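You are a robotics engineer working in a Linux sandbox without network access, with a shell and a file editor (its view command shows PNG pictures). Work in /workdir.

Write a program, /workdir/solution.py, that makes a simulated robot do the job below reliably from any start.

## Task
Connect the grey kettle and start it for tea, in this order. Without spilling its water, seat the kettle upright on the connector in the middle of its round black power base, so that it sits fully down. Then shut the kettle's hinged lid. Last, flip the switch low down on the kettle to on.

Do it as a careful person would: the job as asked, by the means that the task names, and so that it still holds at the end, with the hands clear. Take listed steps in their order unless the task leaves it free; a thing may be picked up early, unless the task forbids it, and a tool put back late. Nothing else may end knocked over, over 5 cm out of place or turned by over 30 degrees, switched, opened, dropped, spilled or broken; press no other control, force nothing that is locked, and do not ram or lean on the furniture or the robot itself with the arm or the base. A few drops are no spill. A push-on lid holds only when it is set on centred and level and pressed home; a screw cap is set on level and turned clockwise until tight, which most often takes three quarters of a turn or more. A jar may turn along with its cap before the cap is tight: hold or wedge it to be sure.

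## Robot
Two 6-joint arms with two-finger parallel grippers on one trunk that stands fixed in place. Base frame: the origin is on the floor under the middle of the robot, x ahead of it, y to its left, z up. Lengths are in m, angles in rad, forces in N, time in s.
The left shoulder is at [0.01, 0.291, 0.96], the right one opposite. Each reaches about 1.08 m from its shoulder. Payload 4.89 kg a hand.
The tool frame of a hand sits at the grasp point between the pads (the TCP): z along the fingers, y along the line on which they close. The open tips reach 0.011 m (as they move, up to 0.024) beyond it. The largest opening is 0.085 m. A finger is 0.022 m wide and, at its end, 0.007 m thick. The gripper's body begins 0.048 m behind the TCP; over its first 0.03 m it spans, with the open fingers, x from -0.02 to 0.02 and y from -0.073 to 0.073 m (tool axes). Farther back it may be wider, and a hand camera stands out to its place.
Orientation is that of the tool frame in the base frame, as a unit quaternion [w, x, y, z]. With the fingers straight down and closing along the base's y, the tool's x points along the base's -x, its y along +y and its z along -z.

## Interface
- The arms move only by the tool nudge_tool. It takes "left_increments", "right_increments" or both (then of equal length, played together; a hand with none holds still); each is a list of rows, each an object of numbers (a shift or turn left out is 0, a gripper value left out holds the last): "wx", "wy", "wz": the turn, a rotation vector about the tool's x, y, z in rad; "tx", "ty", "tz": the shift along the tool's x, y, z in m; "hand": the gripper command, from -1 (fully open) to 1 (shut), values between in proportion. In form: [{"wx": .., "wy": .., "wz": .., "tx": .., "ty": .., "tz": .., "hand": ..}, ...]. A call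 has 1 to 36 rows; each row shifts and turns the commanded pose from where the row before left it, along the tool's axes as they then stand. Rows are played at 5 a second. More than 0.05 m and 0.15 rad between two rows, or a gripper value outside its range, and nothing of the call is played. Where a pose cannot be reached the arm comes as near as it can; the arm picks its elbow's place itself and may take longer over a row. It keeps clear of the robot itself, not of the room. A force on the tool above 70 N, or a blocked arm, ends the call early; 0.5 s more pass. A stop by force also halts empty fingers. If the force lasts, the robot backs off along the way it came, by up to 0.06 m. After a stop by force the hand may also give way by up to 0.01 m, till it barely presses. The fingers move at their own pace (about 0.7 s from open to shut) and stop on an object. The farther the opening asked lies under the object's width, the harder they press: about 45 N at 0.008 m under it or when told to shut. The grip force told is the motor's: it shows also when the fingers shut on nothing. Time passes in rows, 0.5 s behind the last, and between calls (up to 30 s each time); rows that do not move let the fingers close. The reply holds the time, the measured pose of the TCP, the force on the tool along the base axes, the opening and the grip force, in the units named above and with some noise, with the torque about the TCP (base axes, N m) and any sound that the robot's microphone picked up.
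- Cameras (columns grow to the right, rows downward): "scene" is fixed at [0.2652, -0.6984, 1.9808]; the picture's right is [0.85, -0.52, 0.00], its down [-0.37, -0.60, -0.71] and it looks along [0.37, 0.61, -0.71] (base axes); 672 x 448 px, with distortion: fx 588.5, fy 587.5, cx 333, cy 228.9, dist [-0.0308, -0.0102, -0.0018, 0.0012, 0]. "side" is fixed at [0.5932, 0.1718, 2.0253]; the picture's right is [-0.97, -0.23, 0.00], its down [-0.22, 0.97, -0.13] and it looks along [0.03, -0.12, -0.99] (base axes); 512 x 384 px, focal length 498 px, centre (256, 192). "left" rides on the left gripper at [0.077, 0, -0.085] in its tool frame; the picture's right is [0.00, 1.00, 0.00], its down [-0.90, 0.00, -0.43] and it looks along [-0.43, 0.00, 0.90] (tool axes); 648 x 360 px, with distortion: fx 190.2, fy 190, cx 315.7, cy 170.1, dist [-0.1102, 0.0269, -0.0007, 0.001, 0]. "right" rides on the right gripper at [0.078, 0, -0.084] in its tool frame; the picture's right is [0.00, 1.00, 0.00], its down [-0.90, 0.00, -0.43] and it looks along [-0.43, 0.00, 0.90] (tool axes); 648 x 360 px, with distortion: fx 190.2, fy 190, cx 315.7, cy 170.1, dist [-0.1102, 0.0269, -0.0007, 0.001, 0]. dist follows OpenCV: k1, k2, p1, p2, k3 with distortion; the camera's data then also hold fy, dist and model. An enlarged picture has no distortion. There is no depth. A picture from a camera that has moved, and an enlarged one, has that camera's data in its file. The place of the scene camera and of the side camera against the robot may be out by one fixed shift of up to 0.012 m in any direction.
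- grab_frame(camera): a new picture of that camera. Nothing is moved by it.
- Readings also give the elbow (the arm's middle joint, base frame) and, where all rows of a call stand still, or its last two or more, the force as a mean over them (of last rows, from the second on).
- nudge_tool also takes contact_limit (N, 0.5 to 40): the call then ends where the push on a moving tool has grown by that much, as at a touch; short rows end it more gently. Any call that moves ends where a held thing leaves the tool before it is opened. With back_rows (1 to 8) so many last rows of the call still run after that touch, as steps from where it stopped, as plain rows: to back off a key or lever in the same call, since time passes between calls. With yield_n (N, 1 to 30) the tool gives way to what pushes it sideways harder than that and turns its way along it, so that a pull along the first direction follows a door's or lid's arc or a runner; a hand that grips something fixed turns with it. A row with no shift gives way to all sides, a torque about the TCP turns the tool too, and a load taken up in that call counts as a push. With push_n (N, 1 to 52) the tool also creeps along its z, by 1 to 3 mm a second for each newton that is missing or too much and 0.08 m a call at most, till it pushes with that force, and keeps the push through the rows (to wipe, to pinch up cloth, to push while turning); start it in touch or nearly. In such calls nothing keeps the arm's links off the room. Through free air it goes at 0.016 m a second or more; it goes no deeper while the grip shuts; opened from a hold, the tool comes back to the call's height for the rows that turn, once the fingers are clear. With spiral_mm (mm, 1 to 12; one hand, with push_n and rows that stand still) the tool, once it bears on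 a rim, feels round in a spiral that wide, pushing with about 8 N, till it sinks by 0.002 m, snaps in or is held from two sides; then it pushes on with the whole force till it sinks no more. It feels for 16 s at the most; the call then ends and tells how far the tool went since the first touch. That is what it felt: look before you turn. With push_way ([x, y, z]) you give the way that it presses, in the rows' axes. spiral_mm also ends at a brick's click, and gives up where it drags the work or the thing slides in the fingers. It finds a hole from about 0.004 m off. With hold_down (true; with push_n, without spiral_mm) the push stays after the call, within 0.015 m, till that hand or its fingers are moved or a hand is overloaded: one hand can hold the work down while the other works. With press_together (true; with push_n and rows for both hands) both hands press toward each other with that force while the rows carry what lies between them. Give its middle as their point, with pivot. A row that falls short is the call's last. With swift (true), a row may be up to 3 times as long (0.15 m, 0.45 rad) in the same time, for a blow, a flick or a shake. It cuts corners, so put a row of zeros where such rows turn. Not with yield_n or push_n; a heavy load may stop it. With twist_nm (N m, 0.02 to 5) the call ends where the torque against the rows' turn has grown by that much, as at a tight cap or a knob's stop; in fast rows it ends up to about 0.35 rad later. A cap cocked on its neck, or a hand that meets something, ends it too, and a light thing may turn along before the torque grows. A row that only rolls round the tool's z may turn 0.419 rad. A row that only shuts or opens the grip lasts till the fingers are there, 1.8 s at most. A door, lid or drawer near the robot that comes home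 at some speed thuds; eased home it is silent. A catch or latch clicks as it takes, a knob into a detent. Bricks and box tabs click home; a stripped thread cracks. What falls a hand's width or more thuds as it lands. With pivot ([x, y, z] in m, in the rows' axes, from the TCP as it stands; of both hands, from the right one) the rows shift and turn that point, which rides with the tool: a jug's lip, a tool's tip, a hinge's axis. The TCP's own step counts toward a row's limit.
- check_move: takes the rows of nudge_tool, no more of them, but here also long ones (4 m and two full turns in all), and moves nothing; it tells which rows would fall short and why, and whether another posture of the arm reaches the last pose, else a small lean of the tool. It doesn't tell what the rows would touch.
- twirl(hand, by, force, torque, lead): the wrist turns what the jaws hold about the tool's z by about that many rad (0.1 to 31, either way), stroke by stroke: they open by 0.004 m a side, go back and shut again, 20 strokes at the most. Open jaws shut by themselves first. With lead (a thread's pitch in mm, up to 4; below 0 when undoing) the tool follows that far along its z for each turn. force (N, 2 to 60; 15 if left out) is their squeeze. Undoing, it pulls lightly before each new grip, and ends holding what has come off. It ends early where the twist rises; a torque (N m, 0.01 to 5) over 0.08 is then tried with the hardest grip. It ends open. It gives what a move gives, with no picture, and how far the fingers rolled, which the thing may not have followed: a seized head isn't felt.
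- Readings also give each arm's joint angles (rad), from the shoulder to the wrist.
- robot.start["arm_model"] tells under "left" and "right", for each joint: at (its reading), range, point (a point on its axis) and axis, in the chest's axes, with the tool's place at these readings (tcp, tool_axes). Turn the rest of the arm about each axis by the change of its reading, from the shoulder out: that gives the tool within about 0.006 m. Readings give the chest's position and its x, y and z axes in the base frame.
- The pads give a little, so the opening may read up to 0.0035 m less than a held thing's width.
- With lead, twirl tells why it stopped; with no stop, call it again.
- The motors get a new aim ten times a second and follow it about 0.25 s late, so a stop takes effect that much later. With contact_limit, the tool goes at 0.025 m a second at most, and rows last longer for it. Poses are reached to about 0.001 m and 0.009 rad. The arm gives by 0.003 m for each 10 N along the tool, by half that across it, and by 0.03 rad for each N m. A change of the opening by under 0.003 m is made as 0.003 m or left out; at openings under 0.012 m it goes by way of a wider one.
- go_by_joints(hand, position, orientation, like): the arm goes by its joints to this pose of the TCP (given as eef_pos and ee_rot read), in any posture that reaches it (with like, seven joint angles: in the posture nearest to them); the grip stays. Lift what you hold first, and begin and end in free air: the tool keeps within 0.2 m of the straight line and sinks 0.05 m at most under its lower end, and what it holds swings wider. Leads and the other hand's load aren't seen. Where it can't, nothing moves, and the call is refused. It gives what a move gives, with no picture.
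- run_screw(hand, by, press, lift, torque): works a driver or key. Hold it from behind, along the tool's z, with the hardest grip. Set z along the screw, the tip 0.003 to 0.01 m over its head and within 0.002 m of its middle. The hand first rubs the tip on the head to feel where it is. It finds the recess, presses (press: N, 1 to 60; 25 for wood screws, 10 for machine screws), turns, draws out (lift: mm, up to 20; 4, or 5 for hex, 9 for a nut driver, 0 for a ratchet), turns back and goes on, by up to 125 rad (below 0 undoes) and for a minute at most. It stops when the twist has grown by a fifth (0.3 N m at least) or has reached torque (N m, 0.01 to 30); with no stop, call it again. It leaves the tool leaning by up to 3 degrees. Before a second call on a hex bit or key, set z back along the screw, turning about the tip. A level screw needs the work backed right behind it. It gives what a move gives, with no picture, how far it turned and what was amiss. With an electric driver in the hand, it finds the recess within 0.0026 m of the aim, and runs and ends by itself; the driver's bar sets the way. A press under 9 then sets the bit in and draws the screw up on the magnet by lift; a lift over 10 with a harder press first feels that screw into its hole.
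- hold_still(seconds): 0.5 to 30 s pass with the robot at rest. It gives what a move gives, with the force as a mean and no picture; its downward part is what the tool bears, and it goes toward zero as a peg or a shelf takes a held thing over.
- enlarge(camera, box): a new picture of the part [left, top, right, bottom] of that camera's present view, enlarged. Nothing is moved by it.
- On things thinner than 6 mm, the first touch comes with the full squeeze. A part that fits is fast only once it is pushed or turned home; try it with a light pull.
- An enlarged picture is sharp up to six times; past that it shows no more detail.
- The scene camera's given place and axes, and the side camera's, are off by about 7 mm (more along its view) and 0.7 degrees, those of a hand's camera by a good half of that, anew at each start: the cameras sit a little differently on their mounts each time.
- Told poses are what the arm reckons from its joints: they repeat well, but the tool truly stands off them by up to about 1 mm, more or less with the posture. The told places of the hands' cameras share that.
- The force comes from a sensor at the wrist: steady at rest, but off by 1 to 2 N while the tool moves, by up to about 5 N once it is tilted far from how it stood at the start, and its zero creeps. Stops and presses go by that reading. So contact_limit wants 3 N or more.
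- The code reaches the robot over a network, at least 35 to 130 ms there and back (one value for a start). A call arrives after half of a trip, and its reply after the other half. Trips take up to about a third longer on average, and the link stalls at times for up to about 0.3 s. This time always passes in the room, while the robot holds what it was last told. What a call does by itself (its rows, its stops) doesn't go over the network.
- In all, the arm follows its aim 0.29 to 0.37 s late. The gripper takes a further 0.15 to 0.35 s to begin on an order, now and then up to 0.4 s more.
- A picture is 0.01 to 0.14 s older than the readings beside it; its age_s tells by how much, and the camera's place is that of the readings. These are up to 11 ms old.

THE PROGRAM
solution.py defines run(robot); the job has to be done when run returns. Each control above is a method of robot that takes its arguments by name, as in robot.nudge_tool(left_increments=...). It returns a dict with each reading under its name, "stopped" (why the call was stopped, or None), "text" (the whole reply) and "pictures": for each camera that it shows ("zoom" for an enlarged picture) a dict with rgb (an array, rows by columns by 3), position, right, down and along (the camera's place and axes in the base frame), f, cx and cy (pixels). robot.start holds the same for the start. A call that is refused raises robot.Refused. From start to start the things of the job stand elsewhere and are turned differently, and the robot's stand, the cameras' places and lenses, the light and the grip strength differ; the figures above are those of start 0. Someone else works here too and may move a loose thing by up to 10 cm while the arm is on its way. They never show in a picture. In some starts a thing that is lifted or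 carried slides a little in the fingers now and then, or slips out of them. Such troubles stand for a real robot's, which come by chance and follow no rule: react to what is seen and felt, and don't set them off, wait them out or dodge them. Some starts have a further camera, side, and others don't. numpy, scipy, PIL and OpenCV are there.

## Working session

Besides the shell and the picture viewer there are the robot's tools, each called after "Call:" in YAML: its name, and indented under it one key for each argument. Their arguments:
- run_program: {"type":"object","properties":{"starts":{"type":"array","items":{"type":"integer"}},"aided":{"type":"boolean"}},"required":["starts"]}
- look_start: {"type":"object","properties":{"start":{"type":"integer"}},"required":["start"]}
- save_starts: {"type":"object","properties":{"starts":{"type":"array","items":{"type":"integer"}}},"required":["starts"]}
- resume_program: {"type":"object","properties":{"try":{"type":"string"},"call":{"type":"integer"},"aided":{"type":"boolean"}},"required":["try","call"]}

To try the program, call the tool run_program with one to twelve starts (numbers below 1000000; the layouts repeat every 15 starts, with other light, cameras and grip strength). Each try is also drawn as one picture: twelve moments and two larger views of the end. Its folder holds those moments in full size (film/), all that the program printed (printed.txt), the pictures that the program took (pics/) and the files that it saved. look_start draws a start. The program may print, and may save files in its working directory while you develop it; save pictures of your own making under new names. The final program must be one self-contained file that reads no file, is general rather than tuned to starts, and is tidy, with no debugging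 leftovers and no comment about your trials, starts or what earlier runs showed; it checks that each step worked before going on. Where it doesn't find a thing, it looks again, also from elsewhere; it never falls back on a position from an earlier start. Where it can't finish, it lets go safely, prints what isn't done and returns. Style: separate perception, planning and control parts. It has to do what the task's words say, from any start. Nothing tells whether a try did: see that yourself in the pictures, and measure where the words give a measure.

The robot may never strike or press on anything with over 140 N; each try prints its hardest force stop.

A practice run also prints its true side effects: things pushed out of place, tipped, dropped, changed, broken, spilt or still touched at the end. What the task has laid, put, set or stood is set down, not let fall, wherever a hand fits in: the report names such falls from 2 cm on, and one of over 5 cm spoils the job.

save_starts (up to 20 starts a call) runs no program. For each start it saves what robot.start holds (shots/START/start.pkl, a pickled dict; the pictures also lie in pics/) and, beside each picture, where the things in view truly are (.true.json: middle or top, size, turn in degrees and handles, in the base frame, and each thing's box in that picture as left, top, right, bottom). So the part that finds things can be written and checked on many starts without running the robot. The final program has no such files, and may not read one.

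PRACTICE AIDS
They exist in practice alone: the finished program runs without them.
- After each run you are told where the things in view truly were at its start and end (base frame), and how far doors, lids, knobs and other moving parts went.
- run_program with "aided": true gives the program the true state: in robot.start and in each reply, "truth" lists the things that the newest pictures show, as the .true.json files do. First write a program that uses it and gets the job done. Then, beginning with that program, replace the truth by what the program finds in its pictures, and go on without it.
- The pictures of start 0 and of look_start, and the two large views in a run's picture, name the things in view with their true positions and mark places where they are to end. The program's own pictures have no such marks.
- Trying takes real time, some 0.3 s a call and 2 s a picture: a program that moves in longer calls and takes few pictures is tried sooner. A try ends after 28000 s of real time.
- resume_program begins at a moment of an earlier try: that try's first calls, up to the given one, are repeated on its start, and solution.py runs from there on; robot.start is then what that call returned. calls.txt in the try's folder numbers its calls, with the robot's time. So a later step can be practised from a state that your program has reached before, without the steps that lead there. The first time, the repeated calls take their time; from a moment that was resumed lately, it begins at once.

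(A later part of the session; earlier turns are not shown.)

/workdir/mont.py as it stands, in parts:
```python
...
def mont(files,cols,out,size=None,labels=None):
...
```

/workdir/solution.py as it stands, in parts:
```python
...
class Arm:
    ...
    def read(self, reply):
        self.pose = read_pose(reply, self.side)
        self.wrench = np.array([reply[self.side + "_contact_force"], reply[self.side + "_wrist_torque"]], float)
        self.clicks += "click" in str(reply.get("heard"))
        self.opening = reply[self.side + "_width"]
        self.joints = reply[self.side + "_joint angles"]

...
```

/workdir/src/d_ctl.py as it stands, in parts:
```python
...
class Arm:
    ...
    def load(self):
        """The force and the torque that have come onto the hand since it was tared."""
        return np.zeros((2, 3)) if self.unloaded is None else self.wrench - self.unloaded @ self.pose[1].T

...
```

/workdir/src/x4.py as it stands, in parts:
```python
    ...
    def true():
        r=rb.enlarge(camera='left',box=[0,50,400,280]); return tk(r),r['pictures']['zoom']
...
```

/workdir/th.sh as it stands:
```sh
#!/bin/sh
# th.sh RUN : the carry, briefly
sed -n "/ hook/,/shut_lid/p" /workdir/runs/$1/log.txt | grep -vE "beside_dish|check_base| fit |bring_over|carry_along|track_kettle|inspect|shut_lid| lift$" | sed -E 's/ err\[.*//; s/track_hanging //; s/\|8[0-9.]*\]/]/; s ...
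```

Call:
run_program:
  starts: [300,309,188,307,175]
  aided: true

```text
start 300: the program ran to its end; ended at 288 s after 169 calls; force stops 0; side effects: none; picture: runs/039_start300/film.png
truly, at the start (base frame, m): kettle middle [0.604, -0.012, 0.998], turned 163.0 degrees; kettle base middle [0.974, 0.189, 0.911], turned 50.0 degrees; kettle lid middle [0.583, -0.006, 1.156], turned to 82.0 degrees (shut 0.0, open 82.0); kettle switch middle [0.609, 0.087, 0.922], turned to 0.0 degrees (shut 0.0, open 14.0)
truly, at the end (base frame, m): kettle middle [0.948, 0.173, 1.014], turned -145.0 degrees; kettle base middle [0.979, 0.194, 0.911], turned 41.0 degrees; kettle lid middle [0.972, 0.189, 1.115], turned to -0.0 degrees (shut 0.0, open 82.0); kettle switch middle [0.874, 0.238, 0.929], turned to 14.0 degrees (shut 0.0, open 14.0)
truly, parts that move: kettle lid turns from 0 (shut) to 82 (open) degrees: 82 at the start, -0 to 82 on the way, -0 at the end; kettle switch turns from 0 (shut) to 14 (open) degrees: 0 at the start, 0 to 14 on the way, 14 at the end; sandwich press lid turns from 0 (shut) to 100 (open) degrees: -0 at the start, -0 to -0 on the way, -0 at the end; kitchen scale tare button slides from 0 (shut) to 2 (open) mm: -0 at the start, -0 to -0 on the way, -0 at the end; top drawer slides from 0 (shut) to 475 (open) mm: 0 at the start, 0 to 0 on the way, 0 at the end; sandwich press switch turns from -7 (shut) to 7 (open) degrees: -7 at the start, -7 to -7 on the way, -7 at the end; toaster lever slides from 0 (shut) to 76 (open) mm: -0 at the start, -0 to -0 on the way, -0 at the end; toaster browning dial turns from 0 (shut) to 250 (open) degrees: 100 at the start, 100 to 100 on the way, 100 at the end
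The kettle is seated, shut and on.

start 309: the program ran to its end; ended at 299 s after 168 calls; force stops 0; side effects: none; picture: runs/039_start309/film.png
truly, at the start (base frame, m): kettle middle [0.577, 0.149, 0.998], turned 97.0 degrees; kettle base middle [0.84, 0.261, 0.911], turned 4.0 degrees; kettle lid middle [0.574, 0.171, 1.156], turned to 82.0 degrees (shut 0.0, open 82.0); kettle switch middle [0.671, 0.184, 0.922], turned to 0.0 degrees (shut 0.0, open 14.0)
truly, at the end (base frame, m): kettle middle [0.825, 0.234, 1.014], turned -123.0 degrees; kettle base middle [0.84, 0.261, 0.911], turned 4.0 degrees; kettle lid middle [0.84, 0.257, 1.115], turned to -0.0 degrees (shut 0.0, open 82.0); kettle switch middle [0.732, 0.267, 0.929], turned to 14.0 degrees (shut 0.0, open 14.0)
truly, parts that move: kettle lid turns from 0 (shut) to 82 (open) degrees: 82 at the start, -0 to 82 on the way, -0 at the end; kettle switch turns from 0 (shut) to 14 (open) degrees: 0 at the start, 0 to 14 on the way, 14 at the end; toaster lever slides from 0 (shut) to 76 (open) mm: -0 at the start, -0 to -0 on the way, -0 at the end; sandwich press lid turns from 0 (shut) to 100 (open) degrees: -0 at the start, -0 to -0 on the way, -0 at the end; toaster browning dial turns from 0 (shut) to 250 (open) degrees: 100 at the start, 100 to 100 on the way, 100 at the end; toaster cancel button slides from 0 (shut) to 2 (open) mm: -0 at the start, -0 to -0 on the way, -0 at the end; sandwich press switch turns from -7 (shut) to 7 (open) degrees: -7 at the start, -7 to -7 on the way, -7 at the end; top drawer slides from 0 (shut) to 475 (open) mm: 0 at the start, 0 to 0 on the way, 0 at the end
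The kettle is seated, shut and on.

start 188: the program ran to its end; ended at 307 s after 173 calls; force stops 0; side effects: none; picture: runs/039_start188/film.png
truly, at the start (base frame, m): kettle middle [0.558, -0.051, 0.998], turned 130.0 degrees; kettle base middle [1.004, 0.243, 0.911], turned -36.0 degrees; kettle lid middle [0.543, -0.034, 1.156], turned to 82.0 degrees (shut 0.0, open 82.0); kettle switch middle [0.617, 0.029, 0.922], turned to 0.0 degrees (shut 0.0, open 14.0)
truly, at the end (base frame, m): kettle middle [0.987, 0.218, 1.014], turned -125.0 degrees; kettle base middle [1.004, 0.243, 0.911], turned -36.0 degrees; kettle lid middle [1.003, 0.24, 1.115], turned to -0.0 degrees (shut 0.0, open 82.0); kettle switch middle [0.895, 0.254, 0.929], turned to 14.0 degrees (shut 0.0, open 14.0)
truly, parts that move: kettle lid turns from 0 (shut) to 82 (open) degrees: 82 at the start, -0 to 82 on the way, -0 at the end; kettle switch turns from 0 (shut) to 14 (open) degrees: 0 at the start, 0 to 14 on the way, 14 at the end; sandwich press switch turns from -7 (shut) to 7 (open) degrees: -7 at the start, -7 to -7 on the way, -7 at the end; sandwich press lid turns from 0 (shut) to 100 (open) degrees: -0 at the start, -0 to -0 on the way, -0 at the end; top drawer slides from 0 (shut) to 475 (open) mm: 0 at the start, 0 to 0 on the way, 0 at the end; toaster lever slides from 0 (shut) to 76 (open) mm: -0 at the start, -0 to -0 on the way, -0 at the end; toaster browning dial turns from 0 (shut) to 250 (open) degrees: 100 at the start, 100 to 100 on the way, 100 at the end; tripod leg turns from 0 (shut) to 26 (open) degrees: -0 at the start, -0 to -0 on the way, -0 at the end
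The kettle is seated, shut and on.

start 307: the program ran to its end; ended at 421 s after 315 calls; force stops 0; side effects: none; picture: runs/039_start307/film.png
truly, at the start (base frame, m): kettle middle [0.475, 0.04, 0.998], turned -86.0 degrees; kettle base middle [0.95, 0.255, 0.911], turned 96.0 degrees; kettle lid middle [0.477, 0.018, 1.156], turned to 82.0 degrees (shut 0.0, open 82.0); kettle switch middle [0.38, 0.009, 0.922], turned to 0.0 degrees (shut 0.0, open 14.0)
truly, at the end (base frame, m): kettle middle [0.93, 0.228, 1.014], turned -129.0 degrees; kettle base middle [0.954, 0.256, 0.911], turned 88.0 degrees; kettle lid middle [0.948, 0.25, 1.115], turned to -0.0 degrees (shut 0.0, open 82.0); kettle switch middle [0.84, 0.27, 0.929], turned to 14.0 degrees (shut 0.0, open 14.0)
truly, parts that move: kettle lid turns from 0 (shut) to 82 (open) degrees: 82 at the start, -0 to 82 on the way, -0 at the end; kettle switch turns from 0 (shut) to 14 (open) degrees: 0 at the start, 0 to 14 on the way, 14 at the end; toaster lever slides from 0 (shut) to 76 (open) mm: -0 at the start, -0 to -0 on the way, -0 at the end; sandwich press switch turns from -7 (shut) to 7 (open) degrees: -7 at the start, -7 to -7 on the way, -7 at the end; sandwich press lid turns from 0 (shut) to 100 (open) degrees: -0 at the start, -0 to -0 on the way, -0 at the end; top drawer slides from 0 (shut) to 475 (open) mm: 0 at the start, 0 to 0 on the way, 0 at the end; toaster browning dial turns from 0 (shut) to 250 (open) degrees: 100 at the start, 100 to 100 on the way, 100 at the end; kitchen scale tare button slides from 0 (shut) to 2 (open) mm: -0 at the start, -0 to -0 on the way, -0 at the end
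The kettle is seated, shut and on.

start 175: the program ran to its end; ended at 705 s after 553 calls; force stops 0; side effects: none; picture: runs/039_start175/film.png
truly, at the start (base frame, m): kettle middle [0.59, 0.108, 0.998], turned 110.0 degrees; kettle base middle [0.969, 0.219, 0.911], turned 83.0 degrees; kettle lid middle [0.582, 0.129, 1.156], turned to 82.0 degrees (shut 0.0, open 82.0); kettle switch middle [0.673, 0.164, 0.922], turned to 0.0 degrees (shut 0.0, open 14.0)
truly, at the end (base frame, m): kettle middle [0.954, 0.196, 1.014], turned -131.0 degrees; kettle base middle [0.972, 0.219, 0.911], turned 81.0 degrees; kettle lid middle [0.972, 0.216, 1.115], turned to -0.0 degrees (shut 0.0, open 82.0); kettle switch middle [0.866, 0.241, 0.929], turned to 14.0 degrees (shut 0.0, open 14.0)
truly, parts that move: kettle lid turns from 0 (shut) to 82 (open) degrees: 82 at the start, -0 to 82 on the way, -0 at the end; kettle switch turns from 0 (shut) to 14 (open) degrees: 0 at the start, 0 to 14 on the way, 14 at the end; toaster lever slides from 0 (shut) to 76 (open) mm: -0 at the start, -0 to -0 on the way, -0 at the end; toaster browning dial turns from 0 (shut) to 250 (open) degrees: 100 at the start, 100 to 100 on the way, 100 at the end; sandwich press lid turns from 0 (shut) to 100 (open) degrees: -0 at the start, -0 to -0 on the way, -0 at the end; top drawer slides from 0 (shut) to 475 (open) mm: 0 at the start, 0 to 0 on the way, 0 at the end; sandwich press switch turns from -7 (shut) to 7 (open) degrees: -7 at the start, -7 to -7 on the way, -7 at the end; kitchen scale tare button slides from 0 (shut) to 2 (open) mm: -0 at the start, -0 to -0 on the way, -0 at the end
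Setback: the kettle did not go down into the base
The kettle is seated, shut and on.
```

```bash
cd /workdir; for s in 300 309 188; do echo == $s; ./th.sh 039_start$s; done
```

```text
== 300
 89 hook
121 [589 -24 928|-137 -0.4 0.2] q0.80 tw-0.0 bz-10 mz-12 w13 Fz-14 o51 b[974 189]
125 [589 -23 922|-137 -0.2 -0.4] q0.83 tw-0.2 bz-10 mz-12 w13 Fz-13 o51 b[974 189]
129 [581 -23 922|-137 -0.1 -0.3] q0.81 tw-0.0 bz-10 mz-12 w12 Fz-13 o51 b[974 189]
136 [580 82 921|-126 0.2 -0.2] q0.83 tw-0.0 bz-9 mz-11 w12 Fz-13 o51 b[974 189]
143 [581 187 922|-114 -0.1 -0.1] q0.90 tw0.1 bz-9 mz-11 w12 Fz-14 o51 b[974 189]
152 [679 186 923|-135 -0.7 0.2] q0.87 tw-0.6 bz-9 mz-11 w13 Fz-14 o51 b[974 189]
159 [776 189 939|-144 -0.5 -0.1] q0.86 tw-0.2 bz-9 mz-11 w13 Fz-14 o51 b[974 189]
166 [875 188 939|-145 -0.1 0.1] q0.82 tw-0.4 bz-9 mz-11 w13 Fz-13 o51 b[974 189]
174 [974 188 940|-144 -0.2 -0.5] q0.80 tw-0.5 bz-9 mz-12 w13 Fz-13 o51 b[980 194]
174 lower_into_dish
191 stop: 3 the held thing left the tool F [2.7, 0.8, 2.9]
193 [975 189 918|-145 0.2 -0.3] q0.79 tw-1.0 bz-8 mz-11 w-0.0 Fz0 o51 b[979 194]
193 let_go
211 left at [974 191 916|-144 0.1 -0.0]
== 309
102 hook
133 stop: 1 the held thing left the tool F [1.4, 0.8, 0.6]
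135 [493 118 902|-114 0.5 -0.0] q0.84 tw-0.5 bz-11 mz-14 w0.2 Fz-2 o59 b[840 261]
140 [491 110 917|-115 -2.8 1.4] q0.85 tw-0.9 bz-11 mz-14 w12 Fz-14 o54 b[840 261]
144 [491 110 921|-115 -0.2 0.2] q0.84 tw-0.9 bz-12 mz-14 w13 Fz-14 o54 b[840 261]
148 [485 119 923|-113 0.2 -0.3] q0.83 tw-0.8 bz-11 mz-14 w13 Fz-14 o54 b[840 261]
154 [485 189 921|-108 -0.1 0.2] q0.82 tw-0.6 bz-11 mz-14 w13 Fz-14 o54 b[840 261]
160 [482 264 924|-104 1.1 1.0] q0.87 tw-2.1 bz-13 mz-17 w13 Fz-14 o53 b[840 261]
170 [602 259 934|-120 0.1 1.5] q0.89 tw-2.7 bz-14 mz-18 w13 Fz-14 o54 b[840 261]
179 [718 262 939|-123 0.7 1.4] q0.74 tw-2.4 bz-14 mz-18 w13 Fz-15 o54 b[840 261]
187 [839 259 938|-124 0.6 1.7] q0.76 tw-2.8 bz-14 mz-18 w13 Fz-14 o54 b[840 261]
187 lower_into_dish
203 [842 260 918|-124 1.0 0.2] q0.75 tw-3.1 bz-14 mz-18 w10 Fz-2 o53 b[840 261]
203 let_go
222 left at [842 260 916|-123 0.1 -0.1]
== 188
 95 hook
129 [580 -65 928|-144 -0.3 0.3] q0.83 tw-0.4 bz-10 mz-12 w12 Fz-12 o51 b[1004 243]
133 [580 -65 921|-144 -0.2 0.0] q0.83 tw-0.5 bz-10 mz-13 w13 Fz-13 o51 b[1004 243]
138 [581 -62 922|-143 -0.2 -0.2] q0.82 tw-0.3 bz-10 mz-12 w13 Fz-12 o51 b[1004 243]
145 [580 38 921|-130 -0.2 -0.1] q0.87 tw0.1 bz-10 mz-12 w13 Fz-12 o51 b[1004 243]
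152 [580 140 921|-118 -0.3 -0.0] q0.88 tw0.1 bz-10 mz-12 w13 Fz-12 o51 b[1004 243]
159 [582 242 922|-106 0.1 -0.4] q0.86 tw0.0 bz-10 mz-12 w12 Fz-10 o51 b[1004 243]
169 [686 241 921|-119 -0.3 -0.2] q0.81 tw-0.4 bz-10 mz-12 w13 Fz-12 o51 b[1004 243]
177 [791 241 940|-125 -0.2 -0.0] q0.83 tw-0.8 bz-10 mz-13 w13 Fz-12 o51 b[1004 243]
187 [896 241 940|-125 -0.1 0.0] q0.78 tw-1.2 bz-11 mz-14 w13 Fz-12 o51 b[1004 243]
195 [1004 242 939|-125 -0.0 -0.2] q0.76 tw-0.8 bz-11 mz-14 w13 Fz-12 o51 b[1004 243]
195 lower_into_dish
211 [1003 242 918|-124 0.5 -0.1] q0.76 tw-0.7 bz-11 mz-14 w11 Fz-1 o50 b[1004 243]
211 let_go
213 stop: 7 the held thing left the tool F [-2.1, -4.9, 0.8]
227 left at [1004 243 916|-125 -0.0 0.0]
```

```bash
cd /workdir; for s in 307 175; do echo == $s; ./th.sh 039_start$s; done
```

```text
== 307
 86 hook
119 [473 67 929|-115 -1.6 0.3] q0.81 tw-0.1 bz-10 mz-12 w13 Fz-14 o52 b[950 255]
122 [473 67 921|-115 -0.5 -0.5] q0.83 tw0.0 bz-10 mz-12 w13 Fz-14 o52 b[950 255]
126 [474 74 922|-115 -0.0 -0.5] q0.83 tw-0.2 bz-10 mz-12 w13 Fz-14 o52 b[950 255]
133 [474 164 920|-109 -0.4 -0.6] q0.78 tw0.2 bz-10 mz-12 w13 Fz-14 o52 b[950 255]
140 [474 253 921|-104 -0.0 -0.1] q0.81 tw-0.2 bz-10 mz-13 w13 Fz-14 o52 b[950 255]
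149 [593 252 922|-121 -0.2 -0.3] q0.84 tw-0.3 bz-10 mz-12 w13 Fz-14 o52 b[950 255]
157 [709 253 933|-126 -0.5 0.3] q0.80 tw-0.9 bz-10 mz-12 w13 Fz-14 o52 b[950 255]
166 [824 255 939|-125 0.2 0.4] q0.76 tw-0.0 bz-11 mz-13 w13 Fz-13 o52 b[950 255]
174 [938 258 940|-123 1.3 1.0] q0.70 tw2.4 bz-12 mz-14 w12 Fz-13 o52 b[950 255]
174 lower_into_dish
179 [937 256 939|-123 1.3 3.0] q0.69 tw4.4 bz-12 mz-15 w13 Fz-13 o52 b[950 255]
183 [943 254 939|-125 2.3 2.7] q0.70 tw5.2 bz-12 mz-15 w13 Fz-13 o52 b[950 255]
188 stop: 3 the arm was blocked (forearm on something outside) F [-1.1, -1.9, -9.8]
190 [946 255 934|-125 2.5 2.0] q0.71 tw4.8 bz-11 mz-15 w11 Fz-11 o52 b[951 255]
195 [953 248 952|-129 1.1 1.7] q0.68 tw1.2 bz-11 mz-15 w13 Fz-14 o52 b[951 255]
200 [959 246 942|-130 1.0 -0.6] q0.73 tw0.5 bz-12 mz-14 w12 Fz-13 o52 b[951 255]
200 lower_into_dish
204 [948 232 940|-133 0.1 0.1] q0.72 tw0.2 bz-11 mz-13 w12 Fz-14 o52 b[951 255]
209 [947 230 932|-134 -0.6 -0.1] q0.77 tw-1.0 bz-11 mz-14 w11 Fz-13 o52 b[951 255]
211 stop: 7 the arm was blocked (forearm on something outside) F [0.9, -1.2, -8.4]
214 [954 247 932|-129 -0.7 -1.7] q0.71 tw-4.3 bz-12 mz-14 w12 Fz-12 o51 b[951 255]
215 stop: 4 the arm was blocked (forearm on something outside) F [1.4, -1.6, -11]
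217 [955 247 934|-129 -1.1 -2.8] q0.73 tw-5.7 bz-11 mz-13 w12 Fz-12 o51 b[951 255]
219 stop: 4 the arm was blocked (forearm on something outside) F [1.5, -1.7, -11]
221 [956 246 932|-129 -1.9 -4.3] q0.77 tw-8.7 bz-12 mz-13 w10 Fz-12 o51 b[951 255]
226 [956 250 932|-129 -2.6 -5.8] q0.75 tw-12 bz-12 mz-13 w10 Fz-13 o50 b[951 255]
228 stop: 4 the held thing left the tool F [1.7, 1.6, 0.8]
230 [948 253 925|-141 3.7 -0.0] q0.74 tw-27 bz-14 mz-25 w2.5 Fz-0 o51 b[953 255]
232 stop: 5 the held thing left the tool F [0.8, -0.7, -2.0]
235 [944 247 923|-141 0.9 2.5] q0.75 tw-29 bz-14 mz-26 w2.7 Fz-4 o50 b[953 255]
239 [943 249 924|-142 0.3 3.3] q0.73 tw-30 bz-14 mz-27 w6.4 Fz-8 o50 b[954 257]
244 [945 250 923|-142 0.8 2.7] q0.73 tw-30 bz-14 mz-26 w4.7 Fz-2 o50 b[955 258]
244 square_up
247 stop: 11 the arm was blocked (forearm on something outside) F [1.4, 0.0, 0.1]
249 [942 249 923|-142 0.3 3.3] q0.77 tw-16 bz-8 mz-17 w-0.0 Fz-0 o56 b[955 258]
252 stop: 11 the arm was blocked (hand on something outside) F [1.0, -0.6, 0.4]
254 [939 247 921|-142 -0.2 4.8] q0.71 tw-3.8 bz-10 mz-14 w0.1 Fz0 o56 b[955 258]
256 stop: 5 the arm was blocked (hand on something outside) F [1.1, -0.6, 0.2]
258 [940 247 922|-142 -0.0 4.3] q0.73 tw-1.3 bz-10 mz-13 w0.0 Fz-0 o56 b[955 258]
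265 [940 237 945|-144 -2.3 4.5] q0.75 tw-2.0 bz-12 mz-13 w12 Fz-14 o52 b[954 257]
269 [935 242 938|-142 -0.7 -0.2] q0.73 tw-0.3 bz-11 mz-13 w13 Fz-14 o52 b[954 257]
269 lower_into_dish
274 [945 216 940|-138 -0.0 -0.8] q0.77 tw0.8 bz-11 mz-13 w13 Fz-14 o52 b[954 257]
278 [945 213 929|-139 -0.2 -0.2] q0.78 tw0.2 bz-11 mz-13 w13 Fz-14 o52 b[954 257]
284 [950 251 932|-127 -0.7 -1.6] q0.74 tw-1.1 bz-13 mz-14 w13 Fz-14 o52 b[954 257]
287 [949 249 929|-128 -1.7 -1.6] q0.73 tw-3.2 bz-13 mz-14 w13 Fz-14 o52 b[954 257]
292 [946 251 932|-126 -1.5 -2.5] q0.72 tw-3.2 bz-13 mz-14 w13 Fz-14 o52 b[954 257]
296 stop: 3 the arm was blocked (forearm on something outside) F [1.4, -0.8, -13]
298 [946 252 934|-125 -1.5 -2.6] q0.73 tw-2.6 bz-13 mz-14 w13 Fz-14 o52 b[954 257]
304 [944 254 952|-124 -1.4 -2.1] q0.66 tw-2.0 bz-13 mz-14 w14 Fz-14 o52 b[955 258]
308 [948 253 941|-125 -0.8 -2.3] q0.71 tw-2.8 bz-13 mz-14 w13 Fz-14 o52 b[955 258]
308 lower_into_dish
323 stop: 3 the arm was blocked F [3.0, -0.9, -14]
325 [943 250 921|-125 -0.6 -1.5] q0.69 tw-2.6 bz-13 mz-15 w12 Fz-14 o52 b[955 258]
325 let_go
344 left at [949 252 915|-128 0.0 0.1]
== 175
 95 hook
127 [543 72 928|-121 -0.5 -0.1] q0.85 tw-0.3 bz-12 mz-14 w13 Fz-15 o51 b[969 219]
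131 [542 72 921|-121 -0.4 -0.1] q0.85 tw-0.2 bz-12 mz-14 w13 Fz-14 o51 b[969 219]
134 [533 74 922|-121 -0.0 -0.3] q0.87 tw-0.6 bz-12 mz-14 w13 Fz-15 o51 b[969 219]
140 [531 146 923|-115 -0.1 -0.2] q0.86 tw-0.0 bz-11 mz-13 w13 Fz-15 o51 b[969 219]
146 [532 218 921|-110 -0.1 -0.1] q0.88 tw-0.2 bz-12 mz-14 w13 Fz-15 o51 b[969 219]
155 [644 217 922|-127 -0.0 -0.2] q0.87 tw-0.9 bz-11 mz-13 w13 Fz-15 o51 b[969 219]
162 [748 220 939|-132 -0.1 -0.2] q0.79 tw-0.4 bz-12 mz-14 w13 Fz-16 o51 b[969 219]
170 [858 217 939|-133 -0.2 0.1] q0.83 tw-0.9 bz-12 mz-15 w12 Fz-14 o51 b[969 219]
178 [960 222 939|-131 0.6 0.8] q0.76 tw1.2 bz-13 mz-16 w12 Fz-14 o51 b[970 220]
178 lower_into_dish
182 [963 219 940|-132 0.6 1.2] q0.76 tw1.7 bz-13 mz-16 w12 Fz-14 o51 b[970 220]
186 [966 217 940|-132 1.0 0.9] q0.75 tw2.0 bz-13 mz-16 w12 Fz-15 o51 b[970 220]
199 [969 216 933|-133 1.0 -0.4] q0.77 tw1.2 bz-13 mz-16 w11 Fz-15 o51 b[972 220]
204 [968 217 937|-133 0.9 0.9] q0.77 tw1.3 bz-13 mz-16 w12 Fz-15 o51 b[973 220]
204 lower_into_dish
209 [972 181 941|-146 0.5 -0.5] q0.77 tw-0.6 bz-12 mz-15 w13 Fz-16 o51 b[973 220]
213 [967 182 932|-153 3.2 1.4] q0.77 tw-9.5 bz-16 mz-24 w12 Fz-16 o50 b[973 220]
218 [963 213 922|-135 0.5 4.7] q0.73 tw-11 bz-17 mz-25 w17 Fz-4 o50 b[973 220]
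222 [967 214 930|-135 2.2 2.0] q0.75 tw-11 bz-17 mz-25 w14 Fz-7 o50 b[973 220]
225 stop: 4 the held thing left the tool F [-1.8, 3.3, 2.0]
227 [966 202 920|-134 -2.9 2.7] q0.70 tw-13 bz-18 mz-25 w6.8 Fz-1 o52 b[973 220]
231 [966 205 927|-134 -0.2 1.6] q0.74 tw-13 bz-18 mz-24 w13 Fz-1 o52 b[973 220]
235 [957 212 927|-131 -0.2 1.9] q0.76 tw-12 bz-18 mz-26 w20 Fz-1 o52 b[973 220]
239 [969 220 927|-133 2.0 1.3] q0.76 tw-12 bz-18 mz-25 w13 Fz-9 o52 b[973 220]
243 [970 220 925|-134 1.9 1.6] q0.75 tw-12 bz-18 mz-25 w15 Fz-1 o52 b[973 220]
248 [973 225 949|-134 4.2 0.4] q0.73 tw-13 bz-18 mz-25 w13 Fz-15 o52 b[973 220]
252 [973 225 940|-134 1.6 2.3] q0.73 tw-13 bz-17 mz-25 w12 Fz-14 o52 b[973 220]
252 lower_into_dish
258 [970 179 942|-145 2.4 0.9] q0.72 tw-13 bz-16 mz-24 w13 Fz-15 o52 b[973 220]
261 [966 178 931|-146 2.0 2.1] q0.70 tw-13 bz-16 mz-24 w14 Fz-8 o52 b[973 220]
267 [962 212 925|-134 0.2 3.4] q0.74 tw-14 bz-17 mz-25 w17 Fz-7 o52 b[973 220]
271 [969 219 927|-133 1.5 2.2] q0.75 tw-15 bz-17 mz-26 w14 Fz-11 o52 b[973 220]
274 [968 218 928|-134 1.6 2.4] q0.75 tw-16 bz-17 mz-26 w12 Fz-14 o52 b[973 220]
280 [970 218 926|-134 1.2 2.3] q0.76 tw-16 bz-16 mz-25 w17 Fz-1 o52 b[973 220]
285 [969 217 941|-134 1.9 2.3] q0.72 tw-16 bz-17 mz-26 w13 Fz-15 o52 b[973 220]
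285 lower_into_dish
297 [969 218 927|-134 1.6 2.5] q0.75 tw-16 bz-17 mz-25 w15 Fz-4 o52 b[973 220]
302 [969 217 942|-134 1.8 2.4] q0.72 tw-16 bz-17 mz-26 w13 Fz-15 o52 b[973 220]
302 put_back
305 [966 218 940|-134 1.4 2.1] q0.73 tw-16 bz-17 mz-25 w13 Fz-14 o52 b[973 220]
313 [858 215 940|-135 0.8 2.7] q0.77 tw-18 bz-16 mz-25 w12 Fz-15 o52 b[973 220]
320 [752 219 940|-135 1.6 2.2] q0.81 tw-17 bz-14 mz-24 w13 Fz-15 o52 b[973 220]
327 [642 218 923|-129 1.1 2.2] q0.85 tw-18 bz-14 mz-23 w13 Fz-14 o52 b[973 220]
336 [530 219 922|-115 1.3 5.0] q0.83 tw-19 bz-12 mz-24 w13 Fz-14 o52 b[973 220]
342 [532 146 924|-120 0.8 4.7] q0.81 tw-20 bz-12 mz-23 w13 Fz-15 o52 b[973 220]
348 [534 74 923|-126 1.4 4.1] q0.82 tw-20 bz-12 mz-23 w13 Fz-15 o52 b[973 220]
364 [539 75 902|-125 1.2 0.4] q0.84 tw-19 bz-15 mz-24 w8.5 Fz-4 o52 b[973 220]
367 [539 75 902|-125 1.0 -0.1] q0.83 tw-19 bz-15 mz-24 w8.6 Fz0 o52 b[973 220]
367 let_go
386 left at [539 74 899|-125 0.1 0.2]
386 !! carry_to_base the kettle did not go down into the base
386 !! seat_kettle the kettle did not go down into the base
386 find_kettle
404 search_kettle [539 74 900|-125 0.0 0.0] q0.72
404 carry_to_base
404 find_base
414 search_base [968 217] q0.49 err [-4.1 -2.1]
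420 measure_lane [0.387 0.079]
420 hook
453 [539 73 928|-125 -0.3 -0.2] q0.87 tw-0.1 bz-10 mz-12 w12 Fz-15 o51 b[973 220]
456 [539 72 921|-125 -0.4 -0.1] q0.83 tw0.1 bz-10 mz-11 w13 Fz-14 o51 b[973 220]
460 [533 74 922|-125 -0.1 -0.3] q0.83 tw0.1 bz-9 mz-11 w13 Fz-15 o51 b[973 220]
465 [531 146 923|-117 -0.1 -0.1] q0.86 tw0.3 bz-9 mz-11 w13 Fz-15 o51 b[973 220]
471 [531 219 922|-109 -0.1 -0.4] q0.88 tw0.7 bz-9 mz-11 w13 Fz-14 o51 b[973 220]
480 [644 216 921|-126 -0.5 -0.4] q0.86 tw0.0 bz-9 mz-11 w13 Fz-14 o51 b[973 220]
487 [750 219 938|-130 -0.2 -0.3] q0.79 tw-0.1 bz-10 mz-12 w13 Fz-15 o51 b[973 220]
497 [856 217 937|-135 0.2 3.2] q0.77 tw-4.2 bz-13 mz-18 w12 Fz-15 o53 b[973 220]
506 [972 213 939|-138 2.7 3.6] q0.70 tw-11 bz-15 mz-24 w12 Fz-15 o53 b[973 220]
506 lower_into_dish
510 [970 216 939|-131 2.0 3.9] q0.71 tw-12 bz-16 mz-25 w13 Fz-14 o53 b[973 220]
519 [971 216 930|-131 1.5 4.2] q0.71 tw-12 bz-16 mz-25 w17 Fz-2 o53 b[973 220]
523 [971 217 946|-132 2.0 3.9] q0.71 tw-12 bz-16 mz-25 w13 Fz-15 o53 b[973 220]
527 [971 217 940|-132 2.4 4.2] q0.72 tw-12 bz-16 mz-25 w13 Fz-15 o53 b[973 220]
527 lower_into_dish
532 [971 191 940|-141 3.1 3.5] q0.70 tw-12 bz-15 mz-24 w13 Fz-15 o53 b[973 220]
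536 [967 188 930|-141 2.3 4.9] q0.68 tw-13 bz-15 mz-25 w17 Fz2 o53 b[973 220]
540 [974 187 934|-144 3.7 3.2] q0.71 tw-16 bz-15 mz-25 w19 Fz12 o53 b[973 220]
542 stop: 6 the force on the tool changed by as much as was asked F [4.1, 9.8, -3.8]
544 [981 185 930|-150 4.9 4.0] q0.70 tw-26 bz-12 mz-25 w8.9 Fz-7 o50 b[973 220]
549 [976 206 927|-147 1.0 3.4] q0.71 tw-31 bz-13 mz-27 w10 Fz-13 o50 b[973 220]
558 [983 205 923|-145 -0.6 -1.0] q0.76 tw-30 bz-16 mz-26 w7.1 Fz-3 o51 b[973 219]
558 square_up
561 stop: 11 the arm was blocked F [0.6, 4.3, 1.7]
564 [982 203 921|-144 -2.4 -1.9] q0.79 tw-13 bz-18 mz-21 w-0.3 Fz-1 o56 b[972 219]
565 stop: 4 the arm was blocked F [0.4, 4.2, 1.6]
567 [983 203 921|-144 -2.3 -1.9] q0.80 tw-11 bz-17 mz-20 w-0.3 Fz-1 o56 b[972 219]
569 stop: 5 the arm was blocked (forearm on something outside) F [2.0, 5.4, -5.7]
571 [973 198 921|-143 -3.3 0.4] q0.76 tw-8.1 bz-15 mz-19 w2.5 Fz-9 o56 b[972 219]
573 stop: 7 the arm was blocked (forearm on something outside) F [1.9, 4.8, -5.9]
575 [964 192 922|-144 -4.1 2.0] q0.80 tw-2.7 bz-14 mz-17 w2.0 Fz-9 o56 b[972 219]
577 stop: 5 the arm was blocked (hand on something outside) F [1.6, 4.5, -7.2]
581 [946 182 938|-143 -6.2 7.1] q0.81 tw-0.9 bz-12 mz-16 w11 Fz-15 o50 b[972 219]
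585 [946 177 938|-144 1.1 1.9] q0.76 tw-1.1 bz-13 mz-17 w13 Fz-14 o51 b[972 219]
585 lower_into_dish
590 [973 176 940|-145 1.0 0.5] q0.77 tw-2.0 bz-13 mz-16 w13 Fz-15 o49 b[972 219]
594 [971 176 928|-145 0.9 0.9] q0.78 tw-2.1 bz-13 mz-17 w12 Fz-15 o49 b[972 219]
599 [972 215 928|-132 0.6 0.9] q0.77 tw-3.9 bz-14 mz-17 w13 Fz-15 o49 b[972 219]
603 [969 218 928|-130 -0.0 0.5] q0.76 tw-3.8 bz-14 mz-17 w13 Fz-15 o49 b[972 219]
612 [969 218 917|-130 0.4 0.6] q0.76 tw-3.9 bz-14 mz-18 w11 Fz-3 o49 b[972 219]
612 let_go
630 left at [974 219 916|-131 0.2 -0.0]
```

```bash
cd /workdir; ls runs/039_start307 runs/039_start307/film; cat mont.py; grep -n "blocked" runs/039_start307/calls.txt | head -3; head -c 600 runs/039_start307/calls.txt; grep -l "on something outside" runs/*/log.txt
```

```text
runs/039_start307:
calls.txt
data.pkl
film
film.png
log.txt
pics
printed.txt
solution.py

runs/039_start307/film:
00_0s.png
01_23s.png
02_50s.png
03_68s.png
04_94s.png
05_122s.png
06_156s.png
07_196s.png
08_242s.png
09_283s.png
10_352s.png
11_421s.png
import cv2, numpy as np, sys
def mont(files,cols,out,size=None,labels=None):
    ims=[cv2.imread(f) if isinstance(f,str) else f for f in files]
    if size is None: size=(ims[0].shape[1],ims[0].shape[0])
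    ims=[cv2.resize(i,size,interpolation=cv2.INTER_AREA if i.shape[1]>size[0] else cv2.INTER_CUBIC) for i in ims]
    for k,i in enumerate(ims):
        cv2.putText(i,str(labels[k] if labels else k),(5,20),0,0.7,(0,255,255),2)
    while len(ims)%cols: ims.append(np.zeros_like(ims[0]))
    cv2.imwrite(out,np.vstack([np.hstack(ims[r:r+cols]) for r in range(0,len(ims),cols)]))
1 3.1 s nudge_tool
2 6.1 s nudge_tool
3 7.2 s hold_still
4 7.2 s enlarge
5 10.6 s nudge_tool
6 11.6 s hold_still
7 11.7 s enlarge
8 16.9 s nudge_tool
9 17.9 s hold_still
10 18.0 s enlarge
11 22.6 s nudge_tool
12 23.6 s hold_still
13 23.6 s enlarge
14 26.4 s nudge_tool
15 27.5 s hold_still
16 27.6 s enlarge
17 30.7 s nudge_tool
18 35.1 s nudge_tool
19 36.1 s hold_still
20 36.2 s enlarge
21 39.0 s nudge_tool
22 40.0 s hold_still
23 40.1 s enlarge
24 44.8 s nudge_tool
25 50.5 s nudge_tool
26 52.0 s nudge_tool
27 53.1 s hold_still
28 53.1 s enlarge
29 56.2 s nudge_tool
30 57.3 s hold_still
31 57.3runs/028_start157/log.txt
runs/029_start172/log.txt
runs/039_start175/log.txt
runs/039_start307/log.txt
```

View /workdir/runs/039_start307/film.png

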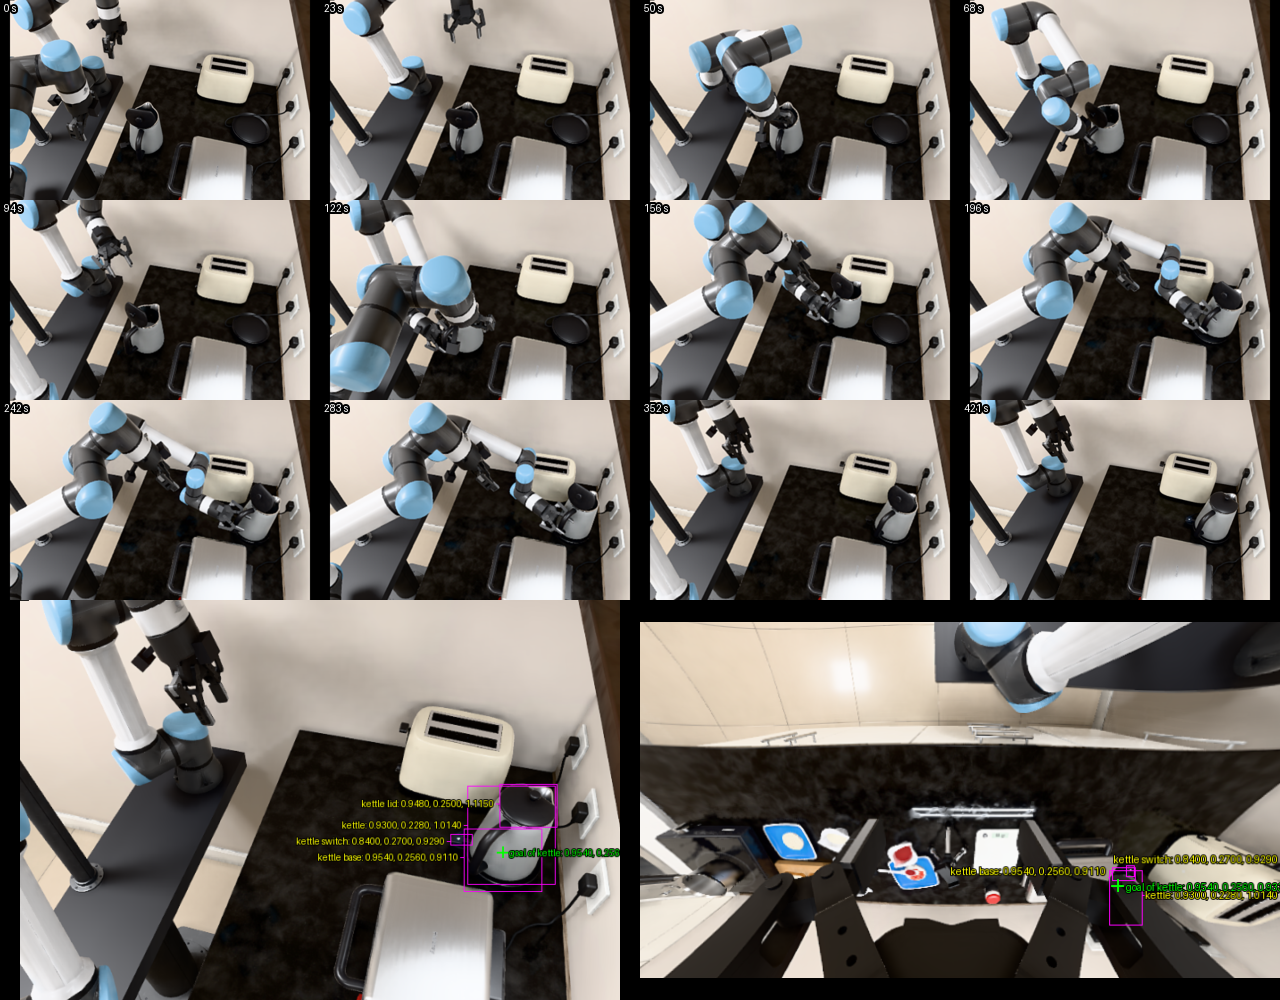

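```bash
cd /workdir; python -c "
from mont import *
a=[cv2.imread(f) for f in ['runs/039_start307/film/07_196s.png','runs/039_start307/film/08_242s.png']]
print(a[0].shape)
mont([i[0:400,200:672] for i in a],2,'view/m1.png',size=(708,600))
"; grep -n "on something outside" runs/028_start157/log.txt runs/029_start172/log.txt; for s in 7 10 0 2 13; do python - <<E
import json,glob
for f in sorted(glob.glob('shots/$s/**/*scene*.true.json',recursive=True))[:1]:
    t=json.load(open(f)); t=t if isinstance(t,list) else t.get('things',t)
    for x in t:
        if x['name'] in('toaster','sandwich press','kettle base'): print($s,x['name'],x.get('centre'),x.get('size'),x.get('yaw'))
E
done
```

```text
(400, 640, 3)
runs/028_start157/log.txt:68:351.0    stop: stopped in row 2 (left hand): the arm was blocked (forearm on something outside); the commanded pose F [-0.4, 0.3, 2.3]
runs/029_start172/log.txt:37:232.4    stop: stopped in row 3 (left hand): the arm was blocked (forearm on something outside); the commanded pose F [-3.2, 0.5, -13.4]
runs/029_start172/log.txt:38:239.3    stop: stopped in row 3 (left hand): the arm was blocked (forearm on something outside); the commanded pose F [-3.3, 0.8, -15.2]
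runs/029_start172/log.txt:39:244.9    stop: stopped in row 3 (left hand): the arm was blocked (forearm on something outside); the commanded pose F [-2.2, 1.0, -13.1]
runs/029_start172/log.txt:40:251.4    stop: stopped in row 3 (left hand): the arm was blocked (forearm on something outside); the commanded pose F [-2.4, 0.6, -13.9]
runs/029_start172/log.txt:41:258.1    stop: stopped in row 3 (left hand): the arm was blocked (forearm on something outside); the commanded pose F [-2.2, 2.0, -13.1]
runs/029_start172/log.txt:42:264.8    stop: stopped in row 3 (left hand): the arm was blocked (forearm on something outside); the commanded pose F [-2.9, 1.1, -13.5]
runs/029_start172/log.txt:43:271.5    stop: stopped in row 3 (left hand): the arm was blocked (forearm on something outside); the commanded pose F [-1.4, 1.2, -14.7]
7 kettle base [0.95, 0.255, 0.911] [0.179, 0.179, 0.023] 96.0
10 kettle base [0.969, 0.219, 0.911] [0.179, 0.179, 0.023] 83.0
0 kettle base [0.974, 0.189, 0.911] [0.179, 0.179, 0.023] 50.0
2 kettle base [0.925, 0.19, 0.911] [0.179, 0.179, 0.023] 64.0
13 kettle base [0.925, 0.19, 0.911] [0.179, 0.179, 0.023] 66.0
```

View /workdir/view/m1.png

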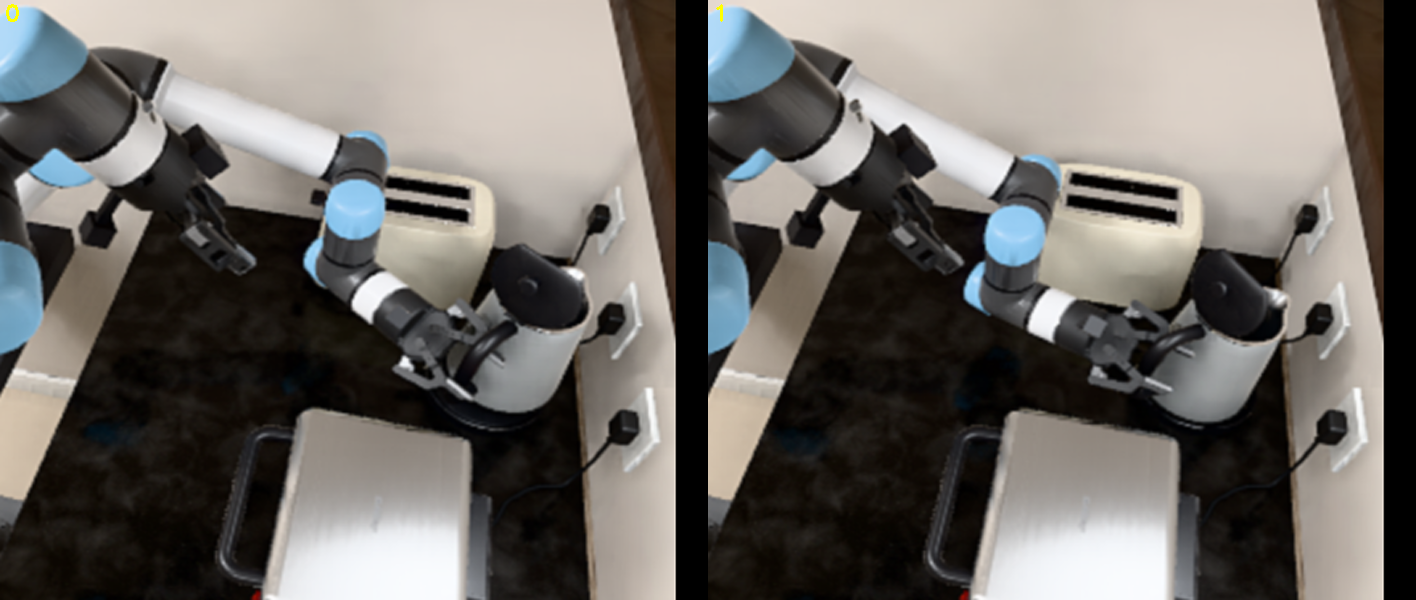

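```bash
cd /workdir; for d in runs/03[0-6]_*; do [ -f $d/log.txt ] && python - $d <<'E'
import sys,re
d=sys.argv[1]; L=[l for l in open(d+'/log.txt') if 'track_hanging' in l]
v=[re.search(r'tw(-?[\d.]+)(?: bz(-?\d+) mz(-?\d+))?',l) for l in L]
t=[float(m.group(1)) for m in v if m]
src=open(d+'/solution.py').read(); r=re.search(r'FINGER_(RISE|DIP|\w+) = (\S+)',src)
if t and max(map(abs,t))>4: print(d[5:],r and r.group(0),' '.join('%.0f'%float(m.group(1))+('(%s,%s)'%(m.group(2),m.group(3)) if m.group(2) else '') for m in v if m)[:420])
E
done; ls runs | sed 's/_.*//' | sort | uniq -c | tail -12; cat src/t_hand.py | head -50
```

```text
030_start160 None -0 0 0 0 0 0 -0 0 0 0 0 -2 -3 -4 -4 -4 -5 -4 -4 -4 -4 -4 -5 -4 -4
030_start172 None -0 2 2 2 -2 -3 -2 -3 -6 -5 -3 -3 -1 -1 -4 -4 -4 -4 -4 -5
030_start175 None -0 1 1 1 1 1 -4 -4 -4 -4 -9 -10 -11 -12 -12 -12 -12 -11 -17 -18 -19
030_start187 None -0 1 1 1 1 1 1 0 1 1 -0 1 1 -0 -3 -5 -6 -6 -5 -2 -1 -3 -4 -5 -5 -4 -3 -5 -4 -4 -4 -0 -0 -0 0 -0 -0 -0 2 2 2 2 2 1 1 1 1 -2 -0 -0 -0 -3 -4 -5 -5 -4 -4 -1 -1 -2 -3 -4
033_start186 None 0 2 2 2 2 2 -9 -9 -9 -13 -13 -14 -13 -12 -12 -12 -12
036_start300 FINGER_RISE = rad(-6) 1(-11,-13) -0(-12,-14) -0(-12,-14) -0(-12,-14) -14(-13,-23) -15(-13,-23) -15(-16,-23) 1(-10,-12) -1(-11,-14) -0(-11,-13) -1(-11,-13) -1(-11,-13) -0(-11,-13) -14(-13,-23) -14(-14,-23) -14(-14,-24) -14(-14,-24) 1(-10,-12) -1(-9,-12)
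      3 028
      6 029
      4 030
      3 031
      2 032
     10 033
     12 034
      1 035
      4 036
      5 037
      2 038
      5 039
from dz import *
import core
def finger_mask(self, opening):
    mask = np.zeros(self.grey.shape, np.uint8)
    def box(*spans): return list(itertools.product(*spans))
    knuckle=opening/2+0.030
    parts=[box((-0.03,0.018),(-knuckle,knuckle),(-0.026,))+box((-0.03,0.021),(-0.078,0.078),(-0.07,))]
    for side in (-1, 1):
        across = side * (opening / 2 + np.array([-0.002, 0.012]))
        parts.append(box((-0.013, 0.013), across, (-0.03, 0.026 - 0.12 * opening)))
    for part in parts:
        corners = self.tool[0] + np.array(part) @ self.tool[1].T
        cv2.fillConvexPoly(mask, cv2.convexHull(self.project(corners).astype(np.int32)), 1)
    return (mask > 0)|(cv2.dilate((self.grey==0).astype(np.uint8),np.ones((15,15)))>0)
View.finger_mask=finger_mask
BEND=np.array([0.108,0,0.163])
def slid(state,v):
    R=rotation(v[:3]); return state_of(compose(pose_of(state),(BEND+v[3:]-R@BEND,R)),state[LID])
def fit_hand(model,nominal,v0,view,reaches=(0.006,0.004,0.002,0.001),spread=np.array([.1,.1,.2,.003,.006,.003])):
    v=np.array(v0,float)
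    def misses(v):
        vert=np.vstack(model.pieces(slid(nominal,v)))
        return ((view.project(o.placed(vert))-px)*o.normals).sum(1)/o.scale
    for reach in reaches:
        o=Outline(model,slid(nominal,v),view,0.0015); px,w=o.nearest_edges(reach)
        v=least_squares(lambda v:np.r_[w*misses(v)/0.001,v/spread],v,loss='cauchy',f_scale=250*reach,x_scale=spread,max_nfev=10).x
    m=misses(v)
    return v,float(np.mean((np.abs(m)<0.0006)&(w>0.1))),o,m,w
if __name__=='__main__':
    ims=[];E=[]
    for r in ('024_start135','024_start137','024_start143','024_start144','024_start146','024_start142'):
        D=load(r); es=[]
        for i,d in enumerate(D):
            if len(D)>5 and i%3: continue
            view=zoomed(d); b=d['blind'].copy(); b[LID]=rad(81.8)
            res=max((fit_hand(KETTLE,b,np.r_[rad([0.35*y,p,y]),0,-y*0.0004,0],view) for y,p in ((0,0),(-5,-5),(-12,-4),(-22,-3))),key=lambda r:r[1])
            k=slid(b,res[0]); e=k-d['truth']; es.append(e)
            print(r[-3:],i,'slide',fs(d['truth']-b)[:38],'err',fs(e)[:38],'q%.2f'%res[1])
            if i==9 or (len(D)==4 and i<2):
                im=np.clip((view.rgb/255.)**0.7*255,0,255).astype(np.uint8)[:,:,::-1].copy(); im[view.fingers,0]=160
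                for p,m,w in zip(view.project(res[2].placed(np.vstack(KETTLE.pieces(k)))),res[3],res[4]): cv2.circle(im,(int(p[0]),int(p[1])),1,(0,255,0) if abs(m)<0.0006 and w>0.1 else (0,0,255),-1)
                ims.append(im)
    mont(ims,3,'/workdir/view/show.png')
```

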